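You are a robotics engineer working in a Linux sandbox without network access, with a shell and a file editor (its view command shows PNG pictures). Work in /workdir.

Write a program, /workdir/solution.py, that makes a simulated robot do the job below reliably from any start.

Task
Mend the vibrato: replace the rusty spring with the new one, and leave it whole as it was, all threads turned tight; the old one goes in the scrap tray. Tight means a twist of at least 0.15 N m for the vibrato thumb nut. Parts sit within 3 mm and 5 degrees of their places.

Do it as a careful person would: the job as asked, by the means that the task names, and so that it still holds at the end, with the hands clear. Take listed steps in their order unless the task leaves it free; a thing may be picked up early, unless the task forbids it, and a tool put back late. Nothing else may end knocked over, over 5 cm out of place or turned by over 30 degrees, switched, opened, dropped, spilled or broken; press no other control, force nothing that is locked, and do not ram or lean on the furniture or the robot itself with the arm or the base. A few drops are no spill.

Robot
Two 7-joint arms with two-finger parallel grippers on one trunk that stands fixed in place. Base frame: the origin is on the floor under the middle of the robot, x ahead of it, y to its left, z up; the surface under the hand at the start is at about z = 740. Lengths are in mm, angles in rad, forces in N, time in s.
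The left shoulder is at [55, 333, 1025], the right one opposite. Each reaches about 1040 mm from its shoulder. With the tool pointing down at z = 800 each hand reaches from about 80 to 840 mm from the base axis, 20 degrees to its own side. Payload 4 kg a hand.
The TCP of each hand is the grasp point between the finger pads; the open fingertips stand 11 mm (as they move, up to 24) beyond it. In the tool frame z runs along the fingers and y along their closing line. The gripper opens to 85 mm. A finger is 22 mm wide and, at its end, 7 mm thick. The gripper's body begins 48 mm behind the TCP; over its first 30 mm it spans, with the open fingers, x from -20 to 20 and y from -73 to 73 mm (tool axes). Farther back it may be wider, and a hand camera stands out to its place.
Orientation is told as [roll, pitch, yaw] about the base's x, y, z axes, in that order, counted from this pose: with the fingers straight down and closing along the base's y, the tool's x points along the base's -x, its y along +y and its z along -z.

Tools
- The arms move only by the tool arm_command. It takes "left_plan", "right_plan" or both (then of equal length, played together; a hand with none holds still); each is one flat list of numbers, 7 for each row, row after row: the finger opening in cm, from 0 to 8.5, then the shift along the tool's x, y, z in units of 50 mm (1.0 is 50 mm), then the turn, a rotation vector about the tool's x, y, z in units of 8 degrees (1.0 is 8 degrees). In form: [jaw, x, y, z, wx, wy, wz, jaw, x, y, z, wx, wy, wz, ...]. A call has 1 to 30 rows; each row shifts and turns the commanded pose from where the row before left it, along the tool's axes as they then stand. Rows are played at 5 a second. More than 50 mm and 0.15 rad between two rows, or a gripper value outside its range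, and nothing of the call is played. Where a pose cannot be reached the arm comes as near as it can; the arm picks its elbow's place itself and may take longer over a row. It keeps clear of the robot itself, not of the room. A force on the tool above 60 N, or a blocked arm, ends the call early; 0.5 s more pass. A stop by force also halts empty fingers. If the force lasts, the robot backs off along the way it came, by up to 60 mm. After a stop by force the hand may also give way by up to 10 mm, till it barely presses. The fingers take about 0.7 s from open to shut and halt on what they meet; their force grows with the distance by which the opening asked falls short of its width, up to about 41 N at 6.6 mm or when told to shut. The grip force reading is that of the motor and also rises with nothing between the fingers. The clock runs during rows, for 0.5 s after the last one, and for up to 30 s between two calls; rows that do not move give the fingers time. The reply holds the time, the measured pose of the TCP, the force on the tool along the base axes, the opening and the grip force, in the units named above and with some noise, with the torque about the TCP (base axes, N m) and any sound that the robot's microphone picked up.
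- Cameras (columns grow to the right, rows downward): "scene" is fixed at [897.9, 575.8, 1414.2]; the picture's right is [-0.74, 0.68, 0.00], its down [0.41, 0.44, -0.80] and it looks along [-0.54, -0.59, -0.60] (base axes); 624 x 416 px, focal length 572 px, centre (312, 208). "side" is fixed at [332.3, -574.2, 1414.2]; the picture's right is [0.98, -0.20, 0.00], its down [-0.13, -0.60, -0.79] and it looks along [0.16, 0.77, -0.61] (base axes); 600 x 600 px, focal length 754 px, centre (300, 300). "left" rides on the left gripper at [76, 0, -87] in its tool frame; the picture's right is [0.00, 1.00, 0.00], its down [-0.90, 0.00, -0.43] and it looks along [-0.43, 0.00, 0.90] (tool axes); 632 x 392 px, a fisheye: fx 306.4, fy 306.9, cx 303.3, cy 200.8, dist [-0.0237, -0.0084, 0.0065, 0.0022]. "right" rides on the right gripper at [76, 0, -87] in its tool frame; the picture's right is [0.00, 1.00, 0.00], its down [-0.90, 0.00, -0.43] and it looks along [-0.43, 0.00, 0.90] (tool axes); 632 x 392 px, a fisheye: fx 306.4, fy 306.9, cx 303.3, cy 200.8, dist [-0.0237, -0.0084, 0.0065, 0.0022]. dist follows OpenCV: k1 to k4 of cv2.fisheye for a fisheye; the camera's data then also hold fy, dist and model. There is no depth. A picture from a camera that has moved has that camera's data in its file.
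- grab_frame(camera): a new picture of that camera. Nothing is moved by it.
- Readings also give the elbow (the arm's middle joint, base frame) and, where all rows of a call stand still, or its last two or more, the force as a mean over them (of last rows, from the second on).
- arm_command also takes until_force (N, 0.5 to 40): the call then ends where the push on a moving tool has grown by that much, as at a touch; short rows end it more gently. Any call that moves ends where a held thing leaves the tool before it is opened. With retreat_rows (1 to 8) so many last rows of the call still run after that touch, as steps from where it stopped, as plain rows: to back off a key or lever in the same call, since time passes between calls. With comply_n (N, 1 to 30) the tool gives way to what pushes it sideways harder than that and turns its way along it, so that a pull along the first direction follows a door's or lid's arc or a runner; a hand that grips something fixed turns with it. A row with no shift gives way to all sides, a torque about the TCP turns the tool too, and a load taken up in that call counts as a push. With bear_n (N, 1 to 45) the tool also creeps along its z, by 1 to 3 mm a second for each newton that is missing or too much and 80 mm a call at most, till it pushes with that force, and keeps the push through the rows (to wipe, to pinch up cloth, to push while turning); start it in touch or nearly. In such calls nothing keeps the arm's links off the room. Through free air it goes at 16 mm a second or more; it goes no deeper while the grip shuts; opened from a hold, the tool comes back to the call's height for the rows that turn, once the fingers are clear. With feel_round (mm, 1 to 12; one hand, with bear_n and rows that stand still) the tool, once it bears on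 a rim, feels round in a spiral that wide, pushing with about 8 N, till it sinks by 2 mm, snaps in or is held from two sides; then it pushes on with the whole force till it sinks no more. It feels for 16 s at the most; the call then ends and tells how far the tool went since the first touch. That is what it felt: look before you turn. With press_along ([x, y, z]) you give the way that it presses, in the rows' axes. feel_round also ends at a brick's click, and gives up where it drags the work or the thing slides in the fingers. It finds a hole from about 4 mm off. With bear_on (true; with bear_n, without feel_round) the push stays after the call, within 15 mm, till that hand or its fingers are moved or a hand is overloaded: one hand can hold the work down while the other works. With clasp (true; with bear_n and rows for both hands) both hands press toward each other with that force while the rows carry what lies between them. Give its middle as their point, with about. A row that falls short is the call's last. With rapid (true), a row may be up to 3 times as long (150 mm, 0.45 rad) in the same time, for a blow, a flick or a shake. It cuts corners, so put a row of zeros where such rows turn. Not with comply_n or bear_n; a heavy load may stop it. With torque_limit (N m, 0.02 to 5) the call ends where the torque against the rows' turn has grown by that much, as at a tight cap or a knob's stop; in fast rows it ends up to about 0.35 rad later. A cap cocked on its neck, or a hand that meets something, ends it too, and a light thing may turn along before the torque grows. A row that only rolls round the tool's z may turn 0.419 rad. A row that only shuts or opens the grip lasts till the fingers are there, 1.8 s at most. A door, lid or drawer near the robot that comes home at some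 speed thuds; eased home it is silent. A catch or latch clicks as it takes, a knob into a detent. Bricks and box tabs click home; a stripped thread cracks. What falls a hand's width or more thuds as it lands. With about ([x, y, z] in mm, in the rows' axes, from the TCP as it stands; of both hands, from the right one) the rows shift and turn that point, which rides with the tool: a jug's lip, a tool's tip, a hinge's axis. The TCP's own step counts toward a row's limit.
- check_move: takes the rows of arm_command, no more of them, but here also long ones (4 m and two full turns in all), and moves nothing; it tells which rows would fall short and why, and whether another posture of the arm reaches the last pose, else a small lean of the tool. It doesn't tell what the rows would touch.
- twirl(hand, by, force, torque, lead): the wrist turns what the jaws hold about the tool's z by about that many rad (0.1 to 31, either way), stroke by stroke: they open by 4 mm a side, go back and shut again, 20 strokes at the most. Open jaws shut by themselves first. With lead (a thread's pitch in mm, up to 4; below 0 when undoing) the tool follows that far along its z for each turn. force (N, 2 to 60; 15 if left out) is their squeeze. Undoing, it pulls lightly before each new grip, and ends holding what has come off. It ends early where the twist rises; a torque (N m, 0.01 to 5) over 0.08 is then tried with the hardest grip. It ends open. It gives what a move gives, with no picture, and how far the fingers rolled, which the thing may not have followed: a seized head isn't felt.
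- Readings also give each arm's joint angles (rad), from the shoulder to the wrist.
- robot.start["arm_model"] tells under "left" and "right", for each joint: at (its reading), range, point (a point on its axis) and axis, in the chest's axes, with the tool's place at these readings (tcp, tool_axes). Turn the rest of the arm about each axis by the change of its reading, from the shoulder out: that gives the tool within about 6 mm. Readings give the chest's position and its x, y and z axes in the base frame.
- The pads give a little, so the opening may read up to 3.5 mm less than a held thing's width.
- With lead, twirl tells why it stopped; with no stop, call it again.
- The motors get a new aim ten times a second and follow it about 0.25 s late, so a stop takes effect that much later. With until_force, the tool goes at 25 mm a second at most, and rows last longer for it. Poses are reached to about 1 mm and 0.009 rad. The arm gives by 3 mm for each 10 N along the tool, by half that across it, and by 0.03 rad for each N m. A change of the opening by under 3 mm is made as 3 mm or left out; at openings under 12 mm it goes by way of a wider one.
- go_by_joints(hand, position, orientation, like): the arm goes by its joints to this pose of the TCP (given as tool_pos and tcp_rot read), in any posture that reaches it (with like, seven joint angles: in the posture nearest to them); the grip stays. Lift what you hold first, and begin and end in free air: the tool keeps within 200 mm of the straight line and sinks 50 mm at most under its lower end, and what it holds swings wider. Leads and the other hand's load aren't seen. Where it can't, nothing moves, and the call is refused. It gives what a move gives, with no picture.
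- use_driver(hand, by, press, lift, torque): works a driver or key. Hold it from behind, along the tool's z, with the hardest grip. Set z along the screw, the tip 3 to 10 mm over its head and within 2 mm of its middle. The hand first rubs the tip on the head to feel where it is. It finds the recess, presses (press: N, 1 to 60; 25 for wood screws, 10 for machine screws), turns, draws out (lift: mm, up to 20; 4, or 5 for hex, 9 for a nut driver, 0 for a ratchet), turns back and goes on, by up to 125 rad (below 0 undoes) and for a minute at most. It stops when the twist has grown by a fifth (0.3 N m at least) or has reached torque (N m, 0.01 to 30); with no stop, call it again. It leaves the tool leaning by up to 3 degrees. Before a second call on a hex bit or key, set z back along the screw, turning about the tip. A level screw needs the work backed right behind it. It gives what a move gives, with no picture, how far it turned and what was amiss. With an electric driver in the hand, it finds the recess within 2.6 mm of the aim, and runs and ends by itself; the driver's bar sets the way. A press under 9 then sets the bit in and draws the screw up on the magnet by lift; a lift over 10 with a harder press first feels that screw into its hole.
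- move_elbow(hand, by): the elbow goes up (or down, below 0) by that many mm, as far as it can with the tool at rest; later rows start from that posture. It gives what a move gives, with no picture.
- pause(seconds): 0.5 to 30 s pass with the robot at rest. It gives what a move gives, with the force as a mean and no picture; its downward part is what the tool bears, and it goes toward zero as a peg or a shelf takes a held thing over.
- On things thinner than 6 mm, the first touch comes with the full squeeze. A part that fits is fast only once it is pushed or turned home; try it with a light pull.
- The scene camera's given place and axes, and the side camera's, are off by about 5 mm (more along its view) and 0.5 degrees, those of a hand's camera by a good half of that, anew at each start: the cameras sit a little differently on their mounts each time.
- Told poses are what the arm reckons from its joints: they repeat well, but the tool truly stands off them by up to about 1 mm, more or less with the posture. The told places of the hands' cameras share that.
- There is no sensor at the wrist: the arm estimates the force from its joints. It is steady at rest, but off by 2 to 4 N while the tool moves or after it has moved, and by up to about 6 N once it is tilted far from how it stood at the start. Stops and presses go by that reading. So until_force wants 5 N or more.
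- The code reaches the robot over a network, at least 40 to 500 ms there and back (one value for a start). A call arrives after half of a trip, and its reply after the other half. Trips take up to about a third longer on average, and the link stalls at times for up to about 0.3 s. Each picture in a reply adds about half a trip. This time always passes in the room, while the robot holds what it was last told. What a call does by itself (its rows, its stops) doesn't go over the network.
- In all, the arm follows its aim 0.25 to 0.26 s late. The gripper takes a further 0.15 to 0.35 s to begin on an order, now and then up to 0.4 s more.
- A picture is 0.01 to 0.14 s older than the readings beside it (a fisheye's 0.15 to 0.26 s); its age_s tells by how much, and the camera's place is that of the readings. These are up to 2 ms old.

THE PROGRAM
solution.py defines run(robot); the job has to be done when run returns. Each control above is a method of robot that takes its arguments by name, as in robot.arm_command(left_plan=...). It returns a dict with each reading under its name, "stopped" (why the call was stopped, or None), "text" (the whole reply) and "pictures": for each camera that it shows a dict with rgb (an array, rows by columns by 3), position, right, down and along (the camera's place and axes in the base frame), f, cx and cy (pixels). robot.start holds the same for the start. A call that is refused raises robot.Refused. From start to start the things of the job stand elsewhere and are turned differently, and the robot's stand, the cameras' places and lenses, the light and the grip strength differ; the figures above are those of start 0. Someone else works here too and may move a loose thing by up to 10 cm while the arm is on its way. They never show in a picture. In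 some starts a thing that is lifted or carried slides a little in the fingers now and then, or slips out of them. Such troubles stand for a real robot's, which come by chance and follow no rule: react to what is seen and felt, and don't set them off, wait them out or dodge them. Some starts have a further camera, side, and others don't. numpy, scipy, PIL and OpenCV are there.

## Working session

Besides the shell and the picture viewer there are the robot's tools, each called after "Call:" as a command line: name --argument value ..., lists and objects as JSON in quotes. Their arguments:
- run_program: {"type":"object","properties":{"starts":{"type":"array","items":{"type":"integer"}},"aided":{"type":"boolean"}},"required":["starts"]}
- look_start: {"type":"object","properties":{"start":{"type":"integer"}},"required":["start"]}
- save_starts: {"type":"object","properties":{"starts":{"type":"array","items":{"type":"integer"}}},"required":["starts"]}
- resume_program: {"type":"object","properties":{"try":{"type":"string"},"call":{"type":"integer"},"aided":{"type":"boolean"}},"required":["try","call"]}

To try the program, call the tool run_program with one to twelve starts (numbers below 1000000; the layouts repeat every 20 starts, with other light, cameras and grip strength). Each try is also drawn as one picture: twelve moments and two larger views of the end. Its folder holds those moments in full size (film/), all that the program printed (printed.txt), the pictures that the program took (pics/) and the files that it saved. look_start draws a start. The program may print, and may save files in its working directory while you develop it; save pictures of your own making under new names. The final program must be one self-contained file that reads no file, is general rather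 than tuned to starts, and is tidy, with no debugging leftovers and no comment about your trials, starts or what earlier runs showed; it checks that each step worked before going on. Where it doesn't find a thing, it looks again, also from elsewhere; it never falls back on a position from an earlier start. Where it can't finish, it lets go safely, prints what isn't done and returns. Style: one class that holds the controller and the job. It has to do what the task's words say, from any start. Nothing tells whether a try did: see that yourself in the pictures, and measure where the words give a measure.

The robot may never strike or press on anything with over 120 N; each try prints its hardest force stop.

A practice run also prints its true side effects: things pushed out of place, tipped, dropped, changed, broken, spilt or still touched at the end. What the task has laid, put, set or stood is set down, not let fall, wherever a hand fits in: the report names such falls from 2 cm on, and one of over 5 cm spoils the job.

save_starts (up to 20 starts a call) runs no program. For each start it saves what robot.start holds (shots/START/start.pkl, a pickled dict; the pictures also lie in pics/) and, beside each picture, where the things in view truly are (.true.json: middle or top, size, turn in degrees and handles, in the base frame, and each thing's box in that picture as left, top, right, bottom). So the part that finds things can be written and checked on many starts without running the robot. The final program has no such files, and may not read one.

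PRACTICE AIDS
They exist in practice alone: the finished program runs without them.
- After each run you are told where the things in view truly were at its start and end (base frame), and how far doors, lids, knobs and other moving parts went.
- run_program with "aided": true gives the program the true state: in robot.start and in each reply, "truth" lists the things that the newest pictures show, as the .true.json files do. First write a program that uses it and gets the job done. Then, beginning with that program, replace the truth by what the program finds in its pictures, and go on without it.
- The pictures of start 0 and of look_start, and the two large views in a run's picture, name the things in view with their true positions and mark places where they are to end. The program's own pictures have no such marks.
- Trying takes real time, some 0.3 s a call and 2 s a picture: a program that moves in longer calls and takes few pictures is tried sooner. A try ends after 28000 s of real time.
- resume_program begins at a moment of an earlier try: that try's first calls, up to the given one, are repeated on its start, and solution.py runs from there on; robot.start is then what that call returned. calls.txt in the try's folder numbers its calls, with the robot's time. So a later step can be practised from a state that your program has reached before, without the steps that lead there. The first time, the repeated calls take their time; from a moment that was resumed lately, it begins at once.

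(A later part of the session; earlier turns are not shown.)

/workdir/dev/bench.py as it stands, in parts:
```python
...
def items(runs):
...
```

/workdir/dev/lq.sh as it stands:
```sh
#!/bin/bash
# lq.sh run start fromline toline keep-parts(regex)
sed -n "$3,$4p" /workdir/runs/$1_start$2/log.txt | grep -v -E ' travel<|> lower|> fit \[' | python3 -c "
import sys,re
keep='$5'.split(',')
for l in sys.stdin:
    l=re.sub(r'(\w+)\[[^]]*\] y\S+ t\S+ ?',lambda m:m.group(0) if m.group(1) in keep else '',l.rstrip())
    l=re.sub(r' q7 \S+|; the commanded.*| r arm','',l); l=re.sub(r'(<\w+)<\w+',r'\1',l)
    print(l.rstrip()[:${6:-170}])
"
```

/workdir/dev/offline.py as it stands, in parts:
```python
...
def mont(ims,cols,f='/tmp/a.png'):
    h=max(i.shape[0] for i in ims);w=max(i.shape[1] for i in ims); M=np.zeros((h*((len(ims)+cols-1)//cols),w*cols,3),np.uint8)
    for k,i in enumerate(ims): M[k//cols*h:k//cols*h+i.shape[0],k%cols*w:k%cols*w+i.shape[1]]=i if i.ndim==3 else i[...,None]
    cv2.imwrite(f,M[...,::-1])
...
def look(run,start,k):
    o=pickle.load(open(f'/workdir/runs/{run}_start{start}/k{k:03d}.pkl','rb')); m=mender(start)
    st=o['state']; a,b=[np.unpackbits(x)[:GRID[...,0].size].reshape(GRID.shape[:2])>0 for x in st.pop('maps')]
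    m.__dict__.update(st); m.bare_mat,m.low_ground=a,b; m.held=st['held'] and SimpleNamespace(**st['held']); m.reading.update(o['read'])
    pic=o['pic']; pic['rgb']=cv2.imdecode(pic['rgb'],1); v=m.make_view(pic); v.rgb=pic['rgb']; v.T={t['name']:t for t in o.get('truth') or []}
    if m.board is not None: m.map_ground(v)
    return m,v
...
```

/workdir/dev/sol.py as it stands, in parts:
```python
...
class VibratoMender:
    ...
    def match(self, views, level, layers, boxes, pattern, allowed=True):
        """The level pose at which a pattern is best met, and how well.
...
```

```bash
cd /workdir/dev; ./lq.sh 025 1006 335 392 nut,vib,handle 200; grep -n ' fit \[' ../runs/025_start1006/log.txt | tail -5 | cut -c1-100
```

```text
   > inhand nut [ 2.11  0.59 -0.46] tilt 0
   > fit_resting thumb nut [372.6 21.9 771.5 | 90.3 0.0 0.0] -> [372.6 22.1 771.5 | 90.3 0.0 0.0] 1.00
230 LOOK look<check_vibrato handle[471, 151, 823] y-90 t1 nut[472, 103, 852] y69 t0 vib[496, 109, 793] y-90 t0
   > inhand nut [ 0.84 -0.43 -0.76] tilt 0
231 t438 start_nut<screw_on [471.5 103.6 864.9 | 2.1 0.1 0.0] F [-2.3, -0.3, -1.0] w 20.3
232 t440 lower<start_nut [470.0 104.1 859.1 | 2.2 0.3 -0.1] F [-5.2, 0.1, -1.5] w 20.3 STOP stopped in row 9 (right hand): the force on the tool changed by as much as was asked
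233 t445 turn_nut<start_nut [470.3 103.1 858.6 | 91.8 -0.1 0.1] F [-4.7, -2.1, -1.7] w 20.3
234 t446 nut_is_free<start_nut [470.8 103.6 859.1 | 91.9 -0.1 0.4] F [-3.3, -0.1, -7.1] w 20.3
235 t448 nut_is_free<start_nut [471.0 103.7 862.6 | 91.9 0.0 0.5] F [-1.2, 0.9, -10.2] w 20.3
236 t452 start_nut<screw_on [471.9 102.6 865.0 | 2.2 0.0 -0.2] F [-3.4, 0.6, -8.4] w 20.3
237 t455 lower<start_nut [471.0 101.8 860.4 | 2.1 0.0 -0.1] F [-4.0, -2.0, -2.4] w 20.3 STOP stopped in row 11 (right hand): the force on the tool changed by as much as was asked
238 t460 turn_nut<start_nut [471.5 103.5 859.3 | 91.6 -0.3 0.0] F [-0.6, -1.9, -2.5] w 20.3
239 t461 nut_is_free<start_nut [471.4 103.8 859.8 | 91.9 -0.1 0.1] F [-0.7, 1.3, -7.7] w 20.3
240 t462 nut_is_free<start_nut [471.1 103.3 859.4 | 91.9 -0.2 0.0] F [-2.2, -0.8, -3.4] w 20.3
241 t464 let_go<grasp_nut_anew [471.4 103.2 859.8 | 91.9 -0.2 0.0] F [-0.6, 0.0, -0.6] w 34.4
242 t469 grasp_nut_anew<screw_on [471.2 103.4 859.8 | 2.1 0.1 0.3] F [-1.2, -1.4, -0.7] w 34.4
243 t471 close_on<grasp_nut_anew [471.1 103.7 859.5 | 1.9 0.1 0.2] F [-0.7, -1.8, -0.5] w 20.3
   > close_on True [  0.16  -0.   -20.61]
244 t476 turn_nut<screw_on [470.9 103.8 858.7 | 92.1 -0.1 0.0] F [-3.3, 0.3, 0.0] w 20.3
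245 t477 let_go<grasp_nut_anew [470.9 103.8 858.8 | 92.1 -0.1 0.0] F [-2.8, 1.1, 0.0] w 34.4
246 t482 grasp_nut_anew<screw_on [471.8 103.4 858.2 | 2.1 -0.1 0.2] F [-2.2, -0.7, 0.8] w 34.4
247 t484 close_on<grasp_nut_anew [471.5 103.9 858.4 | 2.0 0.0 0.1] F [0.1, 1.3, 0.3] w 20.3
   > close_on True [ -0.28  -0.   -20.26]
248 t489 turn_nut<screw_on [471.0 103.3 857.7 | 92.3 0.0 0.0] F [-2.7, -0.1, -0.7] w 21.2
249 t491 let_go<screw_on [471.1 103.3 857.8 | 92.0 0.0 0.0] F [-1.7, 0.4, -0.8] w 34.4
250 t492 screw_on<_run_code [471.0 103.6 887.2 | 92.0 0.0 0.0] F [-2.7, 0.6, -0.6] w 34.4
   > insist DONE ['wrapped', 'thumb nut', 'screw_on']
253 LOOK look<check_vibrato handle[445, 143, 816] y-57 t12 nut[471, 104, 837] y-10 t0 vib[486, 125, 793] y-47 t0
254 t508 set_rest<check_vibrato l arm [404.8 228.1 814.1 | 119.1 65.0 0.1] F [4.1, 0.6, 0.3] w 0.0
255 t512 set_rest<check_vibrato l arm [393.6 223.7 812.8 | 124.0 65.2 0.7] F [1.2, -0.4, -0.2] w 0.0
257 LOOK look<check_vibrato handle[438, 138, 815] y-50 t12 nut[469, 102, 837] y-5 t0 vib[483, 124, 793] y-45 t0
258 t517 set_rest<check_vibrato l arm [393.3 224.4 810.9 | 126.5 65.5 2.6] F [1.0, -0.6, -1.2] w 0.0  SHORT
260 LOOK look<check_vibrato handle[438, 137, 816] y-50 t12 nut[468, 102, 837] y-6 t0 vib[483, 124, 793] y-45 t0
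261 t520 lower<tighten [470.1 101.3 858.0 | 1.8 0.0 0.1] F [-2.8, 0.9, 0.2] w 34.4
262 t532 twirl_nut<tighten r twi [470.2 101.5 857.9 | -3.1 0.3 0.1] F [-2.3, -0.8, 0.3] w 32.8 STOP the twist at the wrist rose to the torque asked for   0.035
263 t533 tighten<_run_code [470.9 101.8 887.7 | -3.1 0.3 0.1] F [-2.4, -0.8, 0.7] w 32.8
264 t535 measure_nut_top<tighten [470.7 101.3 888.4 | -3.1 0.0 -0.3] F [-2.3, -1.1, 0.5] w 11.5
265 t537 measure_nut_top<tighten [470.4 101.2 866.9 | -3.1 0.0 -0.2] F [-1.5, 0.4, 2.4] w 11.5
266 t539 lower<measure_nut_top [470.3 101.2 867.0 | -3.1 0.0 -0.3] F [-1.2, 0.4, 1.6] w 11.5 STOP stopped in row 6 (right hand): the force on the tool changed by as much as was asked
267 t541 lower<measure_nut_top [470.3 101.2 867.0 | -3.1 0.0 -0.3] F [-1.4, 0.1, 1.1] w 11.5 STOP stopped in row 5 (right hand): the force on the tool changed by as much as was asked
268 t542 measure_nut_top<tighten [470.3 100.5 903.0 | -3.1 0.0 -0.2] F [-1.9, -0.3, -0.8] w 11.5
!! RuntimeError tighten the nut is tight but stands 4 mm too high
342:   > fit [471.2 103.1 753.3 | 90.4 0.0 0.0] 0.93 mount [-0.3 -1.5 3.1 | -0.1 -0.0 0.2]
371:   > fit [469.9 97.0 753.3 | 93.3 0.0 0.0] 0.08 mount [-0.3 -1.5 3.1 | -0.1 -0.0 0.2]
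372:   > fit [472.3 102.7 753.3 | 133.2 0.0 0.0] 0.89 mount [-0.3 -1.5 3.1 | -0.1 -0.0 0.2]
377:   > fit [470.3 101.0 753.3 | 134.8 0.0 0.0] 0.89 mount [-0.3 -1.5 3.1 | -0.1 -0.0 0.2]
381:   > fit [470.3 100.9 753.3 | 134.9 0.0 0.0] 0.91 mount [-0.3 -1.5 3.1 | -0.1 -0.0 0.2]
```

```bash
cd /workdir/dev; ./lq.sh 025 1004 455 601 nut,vib,handle 180 | grep -v -E 'detect|plan_grasp|fit_resting|free_spot|pick_up|set_down'
```

```text
311 t553 start_nut<screw_on [419.5 102.7 864.1 | 5.5 0.1 -0.3] F [-1.1, -0.6, 0.3] w 20.5
312 t555 lower<start_nut [418.4 103.3 858.0 | 5.6 0.2 -0.1] F [-2.1, -0.3, -3.9] w 20.5 STOP stopped in row 6 (right hand): the force on the tool changed by as much as was asked
313 t560 turn_nut<start_nut [418.0 103.7 857.6 | 95.7 0.2 0.2] F [-4.2, -2.7, -3.9] w 20.5
314 t561 nut_is_free<start_nut [419.2 102.8 859.0 | 95.9 0.4 0.2] F [-2.2, -1.0, -8.2] w 20.5
315 t562 nut_is_free<start_nut [418.6 102.7 861.6 | 95.9 0.4 0.3] F [-2.3, -0.7, -9.1] w 20.5
316 t567 start_nut<screw_on [418.0 103.6 866.7 | 6.0 0.1 -0.1] F [-0.8, -0.8, 0.9] w 20.5
317 t570 lower<start_nut [417.9 103.6 860.5 | 6.0 0.1 -0.1] F [-2.2, -1.3, 1.4] w 20.5 STOP stopped in row 11 (right hand): the force on the tool changed by as much as was asked
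318 t572 lower<start_nut [417.9 103.6 860.5 | 6.0 0.1 -0.1] F [-2.1, -1.4, 1.4] w 20.5 STOP stopped in row 6 (right hand): the force on the tool changed by as much as was asked
319 t576 turn_nut<start_nut [417.8 103.9 859.6 | 96.0 0.3 0.0] F [-0.7, -0.3, 0.4] w 20.5
320 t578 nut_is_free<start_nut [418.8 103.0 862.2 | 95.9 0.3 0.0] F [-0.7, -1.4, 0.1] w 20.5
321 t580 nut_is_free<start_nut [418.9 103.0 865.0 | 95.9 0.3 0.0] F [-0.4, -1.9, -0.5] w 20.5
322 t584 start_nut<screw_on [420.7 103.1 863.5 | 5.6 0.3 -0.4] F [0.5, -0.5, -1.3] w 20.5
323 t587 lower<start_nut [419.7 103.2 859.2 | 5.7 0.0 -0.5] F [-0.4, -0.3, 0.0] w 20.5 STOP stopped in row 10 (right hand): the force on the tool changed by as much as was asked
324 t591 turn_nut<start_nut [420.2 103.4 859.4 | 95.9 0.1 -0.3] F [-1.0, -1.6, 3.8] w 20.5
325 t592 nut_is_free<start_nut [419.7 103.0 860.5 | 96.1 0.1 -0.2] F [-0.9, -0.3, -0.9] w 20.5
326 t593 nut_is_free<start_nut [419.6 103.5 863.9 | 95.8 0.3 0.0] F [-1.5, 0.0, -0.5] w 20.5
327 t598 start_nut<screw_on [418.0 102.5 865.5 | 5.8 0.0 -0.1] F [-1.4, -0.4, -0.2] w 20.5
328 t600 lower<start_nut [417.5 103.2 859.4 | 5.6 0.0 -0.2] F [-2.0, -0.5, 0.8] w 20.5 STOP stopped in row 10 (right hand): the force on the tool changed by as much as was asked
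329 t602 lower<start_nut [417.5 103.2 859.4 | 5.6 0.0 -0.2] F [-1.9, -0.9, 0.8] w 20.5 STOP stopped in row 6 (right hand): the force on the tool changed by as much as was asked
330 t607 turn_nut<start_nut [417.6 103.4 859.4 | 95.6 0.1 0.0] F [-1.6, -1.5, 3.3] w 20.5
331 t608 nut_is_free<start_nut [417.5 103.0 860.7 | 95.8 0.1 0.1] F [-1.1, -1.6, 0.0] w 20.5
332 t609 nut_is_free<start_nut [417.7 103.1 864.1 | 95.8 0.0 0.1] F [-1.0, -1.8, -0.5] w 20.5
333 t610 start_nut<screw_on [417.3 102.7 876.1 | 95.9 0.1 0.1] F [-0.1, -1.6, -0.5] w 20.5
!! InterruptedError bring the nut would not take the thread
341 LOOK look<look_at handle[417, 147, 815] y-91 t15 nut[332, 15, 759] y-112 t0 vib[440, 112, 793] y-77 t0
   > close_on True [  0.65   0.   -19.94]
348 LOOK look<check_grasp handle[417, 147, 815] y-91 t15 nut[332, 16, 771] y-112 t0 vib[440, 112, 793] y-77 t0
   > inhand nut [ 0.83 -0.57  0.14] tilt 0
350 t632 check_still_held<travel [330.7 14.2 865.2 | 90.6 0.4 0.0] F [-0.4, -1.7, 0.5] w 29.9
!! InterruptedError bring the thumb nut slipped out of the fingers
352 LOOK look<look_at handle[417, 147, 815] y-91 t15 nut[337, 15, 763] y-90 t90 vib[440, 112, 793] y-77 t0
353 check_move every row is in reach
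   > close_on True [  0.03  -0.   -21.52]
361 check_move every row is in reach
368 t658 rise<travel [323.8 25.4 942.6 | 90.4 -44.7 0.1] F [-2.4, 1.3, -1.5] w 34.8
369 t661 stand_by<travel [400.1 -200.2 1099.9 | 90.6 0.1 0.1] F [-0.8, 0.7, -0.6] w 34.8
370 t675 stand_by<travel r go_ [399.5 -199.6 1099.6 | 0.2 0.0 0.2] F [-0.7, -3.1, -0.3] w 34.8
   joints [-0.155, 0.164, -0.614, 1.539, 0.093, 1.466, 2.681]
373 LOOK look<look_at handle[417, 147, 815] y-91 t15 nut[324, 40, 759] y158 t0 vib[440, 112, 793] y-77 t0
   > close_on True [  1.02   0.   -20.14]
380 LOOK look<check_grasp handle[417, 147, 815] y-91 t15 nut[323, 41, 771] y158 t1 vib[440, 112, 793] y-77 t0
   > inhand nut [ 1.67 -0.41  0.75] tilt 1
384 LOOK look<check_vibrato handle[417, 147, 815] y-91 t15 nut[420, 103, 851] y73 t1 vib[440, 112, 793] y-77 t0
   > inhand nut [ 1.17 -0.16 -1.16] tilt 1
385 t707 set_rest<check_vibrato l arm [379.0 246.2 813.3 | 103.2 65.2 0.1] F [0.6, 0.6, 2.7] w 0.0
387 LOOK look<check_vibrato handle[417, 147, 815] y-91 t15 nut[416, 100, 851] y73 t1 vib[440, 112, 793] y-77 t0
   > inhand nut [ 1.68 -0.01 -1.46] tilt 1
388 t709 start_nut<screw_on [413.3 100.0 863.7 | 5.8 0.0 -0.2] F [-1.2, -0.2, 0.5] w 20.5
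389 t712 lower<start_nut [413.1 100.0 859.9 | 5.8 0.0 -0.2] F [-1.9, -0.9, 2.0] w 20.5 STOP stopped in row 9 (right hand): the force on the tool changed by as much as was asked
390 t716 turn_nut<start_nut [413.2 98.3 859.3 | 95.5 0.3 0.0] F [-2.7, -3.9, -2.3] w 20.5
391 t717 nut_is_free<start_nut [412.6 99.3 859.5 | 95.6 0.4 0.1] F [-2.5, -2.4, -5.9] w 20.5
392 t718 nut_is_free<start_nut [412.6 99.4 859.5 | 95.7 0.3 0.1] F [-4.2, -2.8, -2.3] w 20.5
393 t719 let_go<grasp_nut_anew [413.8 99.8 858.8 | 96.0 0.3 0.0] F [-1.3, -0.1, -1.1] w 34.8
394 t724 grasp_nut_anew<screw_on [415.0 99.7 859.0 | 5.8 -0.1 0.0] F [-2.1, -2.5, 0.7] w 34.8
395 t726 close_on<grasp_nut_anew [414.9 100.6 858.9 | 5.8 0.1 0.0] F [-1.8, 0.5, 0.6] w 20.5
   > close_on True [ -0.37  -0.   -20.51]
396 t730 turn_nut<screw_on [415.1 101.9 858.2 | 95.8 0.1 0.0] F [0.4, 0.6, 0.7] w 20.5
397 t732 let_go<grasp_nut_anew [414.6 99.7 858.1 | 95.8 0.1 0.0] F [0.4, -1.0, 0.6] w 34.8
398 t736 grasp_nut_anew<screw_on [415.0 99.9 858.0 | 6.1 0.1 -0.3] F [-1.9, -0.2, -0.4] w 34.8
399 t738 close_on<grasp_nut_anew [414.8 99.5 857.9 | 6.1 0.1 -0.5] F [-1.7, -0.3, -0.6] w 20.5
   > close_on True [ -0.16   0.   -20.26]
400 t743 turn_nut<screw_on [414.9 100.4 857.6 | 96.1 0.3 -0.1] F [-1.2, -1.8, 1.5] w 20.5
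401 t745 let_go<screw_on [415.1 100.3 856.7 | 96.1 0.3 -0.1] F [-1.4, -0.8, -0.9] w 34.8
402 t746 screw_on<_run_code [415.2 99.5 887.0 | 96.1 0.3 -0.2] F [-2.6, 0.3, -1.0] w 34.8
   > insist DONE ['wrapped', 'thumb nut', 'screw_on']
405 LOOK look<check_vibrato handle[411, 146, 816] y-85 t12 nut[416, 99, 837] y30 t0 vib[440, 110, 793] y-77 t0
406 t756 lower<tighten [414.9 97.9 857.0 | 5.7 -0.1 -0.2] F [-0.7, -0.2, 0.0] w 34.8
407 t768 twirl_nut<tighten r twi [414.6 99.1 857.7 | 0.9 -0.2 -0.3] F [-0.5, -1.1, 0.3] w 31.7 STOP the twist at the wrist rose to the torque asked for   0.035
408 t769 tighten<_run_code [414.7 99.3 887.6 | 0.9 0.2 0.1] F [-1.8, -1.5, -0.5] w 31.7
409 t770 measure_nut_top<tighten [414.2 99.0 887.7 | 0.9 0.2 0.1] F [-1.7, -1.8, -0.4] w 11.7
410 t772 measure_nut_top<tighten [414.2 99.0 866.8 | 0.9 0.2 0.1] F [-2.4, -1.2, 1.4] w 11.7
411 t774 lower<measure_nut_top [414.0 98.9 866.9 | 0.9 0.2 0.0] F [-2.5, -1.3, -0.4] w 11.7 STOP stopped in row 5 (right hand): the force on the tool changed by as much as was aske
412 t776 lower<measure_nut_top [414.0 98.9 866.9 | 0.9 0.2 0.0] F [-2.4, -1.3, -0.7] w 11.7 STOP stopped in row 5 (right hand): the force on the tool changed by as much as was aske
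413 t776 measure_nut_top<tighten [414.3 98.7 903.1 | 0.9 0.2 0.1] F [-1.3, -1.9, -0.5] w 11.7
!! RuntimeError tighten the nut is tight but stands 4 mm too high
```

```bash
cd /workdir/dev; ./lq.sh 025 1001 150 205 old 170; echo; ./lq.sh 025 1005 172 200 old 170; grep -n 'lower goal' ../runs/025_start1005/log.txt | sed -n 8,14p;  echo; sed -n 94,112p ../runs/025_start1009/log.txt | cut -c1-200
```

```text
114 LOOK look<check_vibrato old[368, 6, 802] y-90 t0
115 t218 lower<take_off [368.4 6.9 821.9 | 90.1 0.1 0.2] F [1.4, 1.5, 0.6] w 37.8
116 t220 close_on<take_off [368.4 7.0 822.1 | 90.1 0.1 0.2] F [1.4, 1.6, 0.6] w 24.0
   > close_on True [ -0.06   0.   -20.14]
117 t223 lift_off_stud<take_off [369.1 6.3 874.4 | 90.1 0.1 0.2] F [0.4, 1.2, -2.8] w 24.0
!! INJECTED drop rusty spring ['travel', 'look_at', 'find']
120 t228 check_still_held<travel [274.3 48.8 938.4 | 90.0 0.1 0.0] F [1.9, -0.1, -0.1] w 31.7
!! InterruptedError bring the rusty spring slipped out of the fingers
123 LOOK look<look_at old[287, 44, 770] y-88 t0
   > detect rusty spring [285.6 45.4 770.0 | 0.0 0.0 0.0] 0.88
   > plan_grasp [282.8 42.6 789.6 | 225.1 0.0 0.0] cost 7.6 jaw 32 yaw 0.00 pitch 0.00
126 LOOK look<pick_up old[287, 44, 770] y-88 t0
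   > fit_resting rusty spring [285.6 45.4 770.0 | 0.0 0.0 0.0] -> [286.2 45.2 770.0 | 0.0 0.0 0.0] 1.00
127 t236 pick_up<fetch [283.0 43.0 812.8 | -135.0 -0.2 -0.4] F [1.1, 0.0, 1.3] w 31.7
128 t239 lower<pick_up [283.6 42.8 789.8 | -135.0 -0.1 -0.4] F [1.6, -0.3, 0.4] w 31.7
129 t241 close_on<pick_up [283.5 41.8 789.9 | -135.0 -0.2 -0.1] F [1.2, 1.0, 0.3] w 23.0
   > close_on True [ -4.38  -0.   -19.93]
130 t242 pick_up<fetch [283.9 42.4 802.0 | -135.0 -0.1 -0.2] F [2.0, -0.2, -2.1] w 23.0
133 LOOK look<look_at old[255, 0, 919] y-88 t0
   > inhand old [0.95 0.61 0.14] tilt 0
   > detect scrap tray [274.4 20.3 766.0 | 98.1 0.0 0.0] 0.89
135 LOOK look<scrap old[273, 20, 801] y-125 t0
   > inhand old [1.55 0.04 0.23] tilt 0
   > fit_resting scrap tray [274.4 20.3 766.0 | 98.1 0.0 0.0] -> [271.6 19.2 766.0 | 98.2 0.0 0.0] 0.78
137 t250 lower<set_down [269.8 19.9 789.8 | -171.8 0.0 -0.1] F [2.1, -0.1, 1.9] w 23.0 STOP stopped in row 8 (right hand): the force on the tool changed by as much as was
138 t251 let_go<set_down [269.8 19.8 789.8 | -171.8 0.0 -0.1] F [1.7, -0.1, 1.3] w 37.1
139 t252 set_down<scrap [270.0 20.0 825.0 | -171.8 0.0 -0.1] F [0.3, -1.6, -1.8] w 37.1
141 LOOK look<look_at old[273, 20, 770] y-125 t0
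   > detect scrap tray [274.0 19.6 766.0 | 98.4 0.0 0.0] 0.91
142 LOOK look<check_scrapped old[273, 20, 770] y-125 t0
   > detect rusty spring [272.0 20.7 770.0 | 0.0 0.0 0.0] 1.00
   > insist DONE ['wrapped', 'rusty spring', 'scrap']
144 LOOK look<look_at old[273, 20, 770] y-125 t0
   > detect new spring [369.0 -129.5 766.0 | 0.0 0.0 0.0] 1.00 [216.6 -627.1 752.0 | 160.5 90.0 0.0] 0.59
   > plan_grasp [369.0 -129.5 785.6 | 195.1 0.0 0.0] cost -5.9 jaw 38 yaw 0.00 pitch 0.00
146 LOOK look<pick_up old[273, 20, 770] y-125 t0
   > fit_resting new spring [369.0 -129.5 766.0 | 0.0 0.0 0.0] -> [367.7 -129.7 766.0 | 0.0 0.0 0.0] 0.92
147 t258 pick_up<fetch [367.1 -129.9 808.1 | -164.9 0.0 -0.1] F [1.7, 0.6, 2.3] w 38.4

126 LOOK look<look_at old[300, -170, 917] y-89 t0
   > inhand old [2.14 0.18 0.64] tilt 0
   > detect scrap tray [300.2 -202.0 765.6 | 90.0 0.0 0.0] 0.97
128 LOOK look<scrap old[301, -200, 801] y-90 t0
   > inhand old [2.04 0.29 0.33] tilt 0
   > fit_resting scrap tray [300.2 -202.0 765.6 | 90.0 0.0 0.0] -> [300.4 -201.0 765.6 | 89.9 0.0 0.0] 0.93
!! INJECTED drop rusty spring ['travel', 'set_down', 'scrap']
131 t241 lower<set_down [300.7 -202.2 801.9 | 90.2 -0.4 -0.2] F [1.4, -1.6, 1.3] w 24.0 STOP stopped in row 3 (right hand): the force on the tool changed by as much as wa
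132 t243 lower<set_down [300.6 -202.2 801.9 | 90.2 -0.3 -0.2] F [1.0, -1.8, 1.2] w 24.0 STOP stopped in row 3 (right hand): the force on the tool changed by as much as wa
133 t244 set_down<scrap [300.8 -202.3 830.5 | 90.2 -0.4 -0.2] F [0.7, -2.1, 0.3] w 24.0
!! InterruptedError bring there is something in the way
135 LOOK look<look_at old[301, -171, 906] y-90 t0
   > inhand old [  1.35  -0.54 -11.36] tilt 0
   > detect scrap tray [300.2 -202.1 765.6 | 90.0 0.0 0.0] 0.97
137 LOOK look<scrap old[301, -201, 789] y-90 t0
   > inhand old [  1.55  -0.61 -11.26] tilt 0
   > fit_resting scrap tray [300.2 -202.1 765.6 | 90.0 0.0 0.0] -> [300.0 -200.7 765.6 | 90.1 0.0 0.0] 0.91
139 t249 lower<set_down [301.0 -202.9 801.8 | 90.2 -0.2 -0.1] F [1.5, -2.3, 1.8] w 24.0 STOP stopped in row 3 (right hand): the force on the tool changed by as much as wa
140 t251 lower<set_down [301.0 -202.9 801.8 | 90.2 -0.2 0.0] F [1.1, -2.1, 0.7] w 24.0 STOP stopped in row 3 (right hand): the force on the tool changed by as much as was
141 t251 set_down<scrap [301.0 -202.9 830.5 | 90.2 -0.2 -0.1] F [1.2, 0.4, 0.4] w 24.0
!! InterruptedError bring there is something in the way
158:   > lower goal [388.0 -135.7 758.5 | -269.5 0.0 0.0] touch 777.0
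167:   > lower goal [368.5 1.4 821.2 | -269.5 0.0 0.0] touch None
183:   > lower goal [300.2 -202.2 772.0 | -270.0 0.0 0.0] touch 801.9
197:   > lower goal [300.2 -202.4 772.0 | -270.0 0.0 0.0] touch 801.8
211:   > lower goal [300.4 -202.1 772.0 | -270.0 0.0 0.0] touch 801.8
225:   > lower goal [300.2 -202.5 772.0 | -270.0 0.0 0.0] touch 801.7
239:   > lower goal [300.2 -202.4 772.0 | -270.0 0.0 0.0] touch 801.7

   > close_on True [  0.03  -0.   -20.59]
73 t160 turn_nut<unscrew<get_hold_of r arm [421.5 -44.8 859.6 | -6.4 -0.2 0.0] F [-2.6, -1.0, -1.1] w 20.5 q7 1.573     
74 t161 nut_is_free<unscrew<get_hold_of r arm [421.9 -44.6 861.3 | -6.6 -0.2 -0.2] F [-0.1, 0.2, -1.4] w 20.5 q7 1.573     
75 t163 nut_is_free<unscrew<get_hold_of r arm [421.7 -44.7 864.0 | -6.6 -0.2 -0.2] F [0.3, 0.1, -1.8] w 20.5 q7 1.576     
   > free_spot [340.0 -104.0 779.0 | 359.9 0.0 0.0]
76 t164 travel<set_down<park r arm [421.3 -44.8 865.7 | -6.6 -0.2 -0.2] F [0.4, -0.4, -1.5] w 20.5 q7 1.578     
!! INJECTED drop thumb nut ['travel', 'set_down', 'park']
78 t167 travel<set_down<park r arm [339.9 -104.7 866.0 | 0.0 0.1 0.1] F [-2.5, -0.7, 0.0] w 13.6 q7 1.548   thud  
79 t169 check_still_held<travel<set_down r arm [339.9 -104.7 866.0 | 0.0 0.1 0.1] F [-2.5, -0.6, 0.1] w 29.7 q7 1.548     
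!! InterruptedError bring the thumb nut slipped out of the fingers
80 t170 travel<look_at<find r arm [399.6 -104.9 877.6 | 0.0 0.2 0.1] F [-1.5, -0.4, -1.8] w 60.7 q7 1.703     
81 LOOK look<look_at<find new[541, -159, 766] y96 t0 cap[421, -45, 818] y-89 t1 handle[420, 2, 823] y-89 t1 nut[85, -328, 10] y55 t90 old[421, -45, 802] y-89 t0 vib[447, -40, 793] y-90 t0 tray[351, -2
   > detect thumb nut [413.0 -69.1 799.6 | 110.0 90.0 0.0] 0.68
82 t178 travel<look_at<find r arm [411.9 -20.6 877.9 | 121.6 -0.1 -0.1] F [-0.7, 0.0, -0.1] w 60.7 q7 -1.836     
83 t180 travel<look_at<find r arm [413.2 -9.8 878.2 | 89.8 -0.2 -0.1] F [-1.5, -1.1, 0.3] w 60.7 q7 -2.327     
84 LOOK look<look_at<find new[541, -159, 766] y96 t0 cap[421, -45, 818] y-89 t1 handle[420, 2, 823] y-89 t1 nut[85, -328, 10] y55 t90 old[421, -45, 802] y-89 t0 vib[447, -40, 793] y-90 t0 tray[351, -2
   > detect thumb nut 
85 t182 travel<look_at<find r arm [339.9 -75.7 943.1 | 89.9 -0.3 -0.2] F [0.3, 0.2, -0.8] w 60.7 q7 -2.32     
86 LOOK look<look_at<find new[541, -159, 766] y96 t0 cap[421, -45, 818] y-89 t1 handle[420, 2, 823] y-89 t1 nut[85, -328, 10] y55 t90 old[421, -45, 802] y-89 t0 vib[447, -40, 793] y-90 t0 tray[351, -2
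```

```bash
cd /workdir/dev; cat > t36.py <<'EOF'
import re,glob,numpy as np
rows=[]
for f in sorted(glob.glob('/workdir/runs/0[12][024567]_start*/log.txt')):
    L=[l for l in open(f) if re.match(r'\d+ t\d+ ',l)]
    P=[]
    for l in L:
        m=re.match(r'(\d+) t\d+ (\S+) (\w) \w+ \[(\S+) (\S+) (\S+) \|.*F \[(\S+), (\S+), (\S+)\]',l)
        if m: P.append((int(m[1]),m[2],float(m[6]),float(m[9])))
    i=0; k=0
    while i<len(P):
        if P[i][1].startswith('turn_nut') and i+1<len(P) and P[i+1][1].startswith('nut_is_free'):
            j=i+1
            while j<len(P) and P[j][1].startswith('nut_is_free'): j+=1
            seq=P[i:j]; nxt=P[j][1] if j<len(P) else ''
            free=not nxt.startswith('let_go')
            ctx='un' if 'unscrew' in P[i][1] else 'st'
            k=k+1 if ctx=='un' else 0
            ups=seq[1:] if free else seq[1:-1]
            rows.append((f.split('/')[3],seq[0][0],ctx,k,free,seq[0][3],[(round(s[2]-seq[0][2],1),s[3]) for s in ups]))
            if free: k=0
            i=j
        else: i+=1
import collections
for ctx in('un','st'):
  for free in(True,False):
    R=[r for r in rows if r[2]==ctx and r[4]==free]
    print(ctx,'free' if free else 'held',len(R),'strokes',sorted(collections.Counter(r[3] for r in R).items()))
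    for n in(0,1):
        a=np.array([r[6][n] for r in R if len(r[6])>n])
        if len(a): print('   lift',n,len(a),'dz',np.percentile(a[:,0],(0,5,50,95,100)),'F',np.percentile(a[:,1],(0,5,50,95,100)).round(1))
for r in rows:
    if r[4] and r[6] and r[6][-1][1]<-3.5 or not r[4] and len(r[6])>1: print(r)
EOF
python t36.py
```

```text
un free 67 strokes [(8, 10), (9, 45), (10, 6), (11, 3), (12, 2), (13, 1)]
   lift 0 67 dz [1.6 1.8 2.4 2.9 3.1] F [-3.4 -2.6 -0.7  1.   1.5]
   lift 1 67 dz [4.4  5.23 5.9  6.47 6.9 ] F [-3.6 -2.6 -0.8  1.2  2.4]
un held 548 strokes [(1, 67), (2, 67), (3, 67), (4, 67), (5, 67), (6, 67), (7, 67), (8, 57), (9, 12), (10, 6), (11, 3), (12, 1)]
   lift 0 548 dz [-0.2  0.   0.3  1.5  2.1] F [-10.5  -8.4  -5.7  -1.    1.1]
   lift 1 4 dz [3.7   3.715 3.85  4.665 4.8  ] F [-8.2 -8.2 -7.9 -6.8 -6.6]
st free 5 strokes [(0, 5)]
   lift 0 5 dz [0.5  0.62 1.3  2.36 2.6 ] F [-8.2 -8.  -0.9  0.1  0.1]
   lift 1 5 dz [4.   4.   4.5  5.26 5.4 ] F [-10.2 -10.   -0.5  -0.5  -0.5]
st held 49 strokes [(0, 49)]
   lift 0 49 dz [-0.1   0.    0.    0.72  0.9 ] F [-9.2 -7.9 -5.3 -1.9  0.8]
('014_start51', 83, 'un', 9, True, -1.3, [(2.7, -2.7), (6.4, -3.6)])
('016_start62', 55, 'un', 4, False, -2.6, [(2.1, -8.0), (4.8, -8.1)])
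('020_start71', 67, 'un', 6, False, -1.2, [(1.0, -5.9), (3.8, -7.7)])
('024_start1017', 43, 'un', 2, False, -1.8, [(1.1, -4.9), (3.7, -6.6)])
('024_start1036', 67, 'un', 6, False, 0.3, [(1.1, -4.0), (3.9, -8.2)])
('025_start1004', 313, 'st', 0, True, -3.9, [(1.4, -8.2), (4.0, -9.1)])
('025_start1006', 233, 'st', 0, True, -1.7, [(0.5, -7.1), (4.0, -10.2)])
```

```bash
cd /workdir/dev; cat > t37.py <<'EOF'
import re,glob,numpy as np
E=[];S=[];B=[]
for f in sorted(glob.glob('/workdir/runs/0[12][024567]_start*/log.txt')):
    T=open(f).read(); L=T.split('\n'); n=f.split('/')[3]
    tr=re.search(r'tray\[(\S+), (\S+), ',T)
    best=None
    for l in L:
        if 'DONE' in l and 'prepare' in l: break
        m=re.search(r'> detect scrap tray \[(\S+) (\S+) \S+ \|[^]]*\] (\S+)',l)
        if m and (best is None or float(m[3])>best[2]): best=tuple(map(float,m.groups()))
    if best and tr: E.append((np.hypot(best[0]-float(tr[1]),best[1]-float(tr[2])),best[2],n))
    for i,l in enumerate(L):
        m=re.search(r'inhand (\w+) \[\s*(\S+)\s+(\S+)\s+(\S+)\s*\] tilt (\d+)',l)
        if m and (abs(float(m[4]))>2.6 or abs(float(m[2]))>3.6) and int(m[5])<20 and '1005' not in n: S.append((n,m[1],round(float(m[2])),round(float(m[4])),m[5]))
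    hov=None;opn=None
    for i,l in enumerate(L):
        m=re.match(r'\d+ t\d+ (\S+) r .*F \[(\S+), (\S+), (\S+)\]',l)
        if not m: continue
        if m[1].startswith('travel<hover'): hov=float(m[4])
        if m[1].startswith('grasp_nut_anew'): opn=float(m[4])
        if m[1].startswith('nut_is_free<unscrew') and 'free_spot' in L[i+1]: B.append((float(m[4]),hov,opn))
E.sort(reverse=True); print(len(E),np.percentile([e[0] for e in E],(50,90)),[(round(a),b,c) for a,b,c in E[:6]])
print(sorted(set(S)))
B=np.array(B); print(len(B),B[:,0].std(),(B[:,0]-B[:,1]).std(),(B[:,0]-B[:,2]).std(),np.percentile(B[:,0]-B[:,1],(0,50,100)),np.percentile(B[:,0]-B[:,2],(0,50,100)))
EOF
python t37.py
```

```text
68 [1.46625214 2.29555003] [(19, 0.61, '012_start2'), (3, 0.97, '020_start69'), (3, 0.98, '020_start71'), (3, 0.98, '014_start54'), (3, 1.0, '025_start1008'), (3, 1.0, '025_start1011')]
[('014_start42', 'nut', 0, -3, '0'), ('020_start64', 'handle', 0, -12, '0'), ('020_start74', 'nut', -1, -13, '0'), ('020_start74', 'old', 2, -4, '0'), ('020_start74', 'old', 2, -3, '0'), ('024_start1036', 'new', -2, -5, '1'), ('025_start1037', 'handle', 0, -12, '0')]
67 1.152410860249941 1.1242977561214345 1.2387502235254089 [-4.2 -0.6  2.2] [-3.5 -1.   2. ]
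```

```bash
cd /workdir/dev; cat > /tmp/v.py <<'EOF'
from offline import *
ims=[]
for run,s,k in (('025',1004,405),('025',1004,384),('025',1006,260)):
    m,v=look(run,s,k); ims.append(v.rgb)
ks=[int(l.split()[0]) for l in open('../runs/025_start1003/log.txt') if 'LOOK look<check_vibrato' in l]
m,v=look('025',1003,ks[5]); ims.append(v.rgb)
mont(ims,2)
EOF
PYTHONPATH=. python /tmp/v.py
```

```text
Traceback (most recent call last):
  File "/tmp/v.py", line 1, in <module>
    from offline import *
  File "/workdir/dev/offline.py", line 1, in <module>
    import sys,pickle,glob,time,numpy as np,cv2
ModuleNotFoundError: No module named 'cv2'
```

View /tmp/a.png

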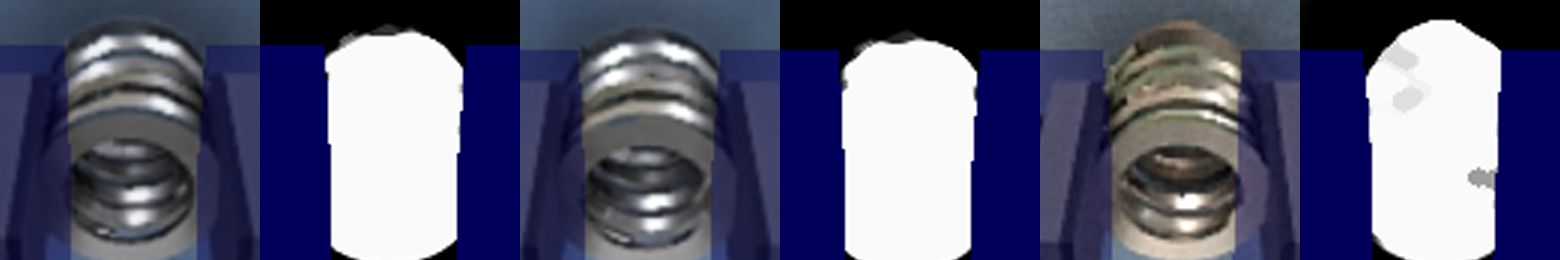

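```bash
cd /workdir/dev; cp /tmp/v.py t38.py; python t38.py
```

```text
(no output)
```

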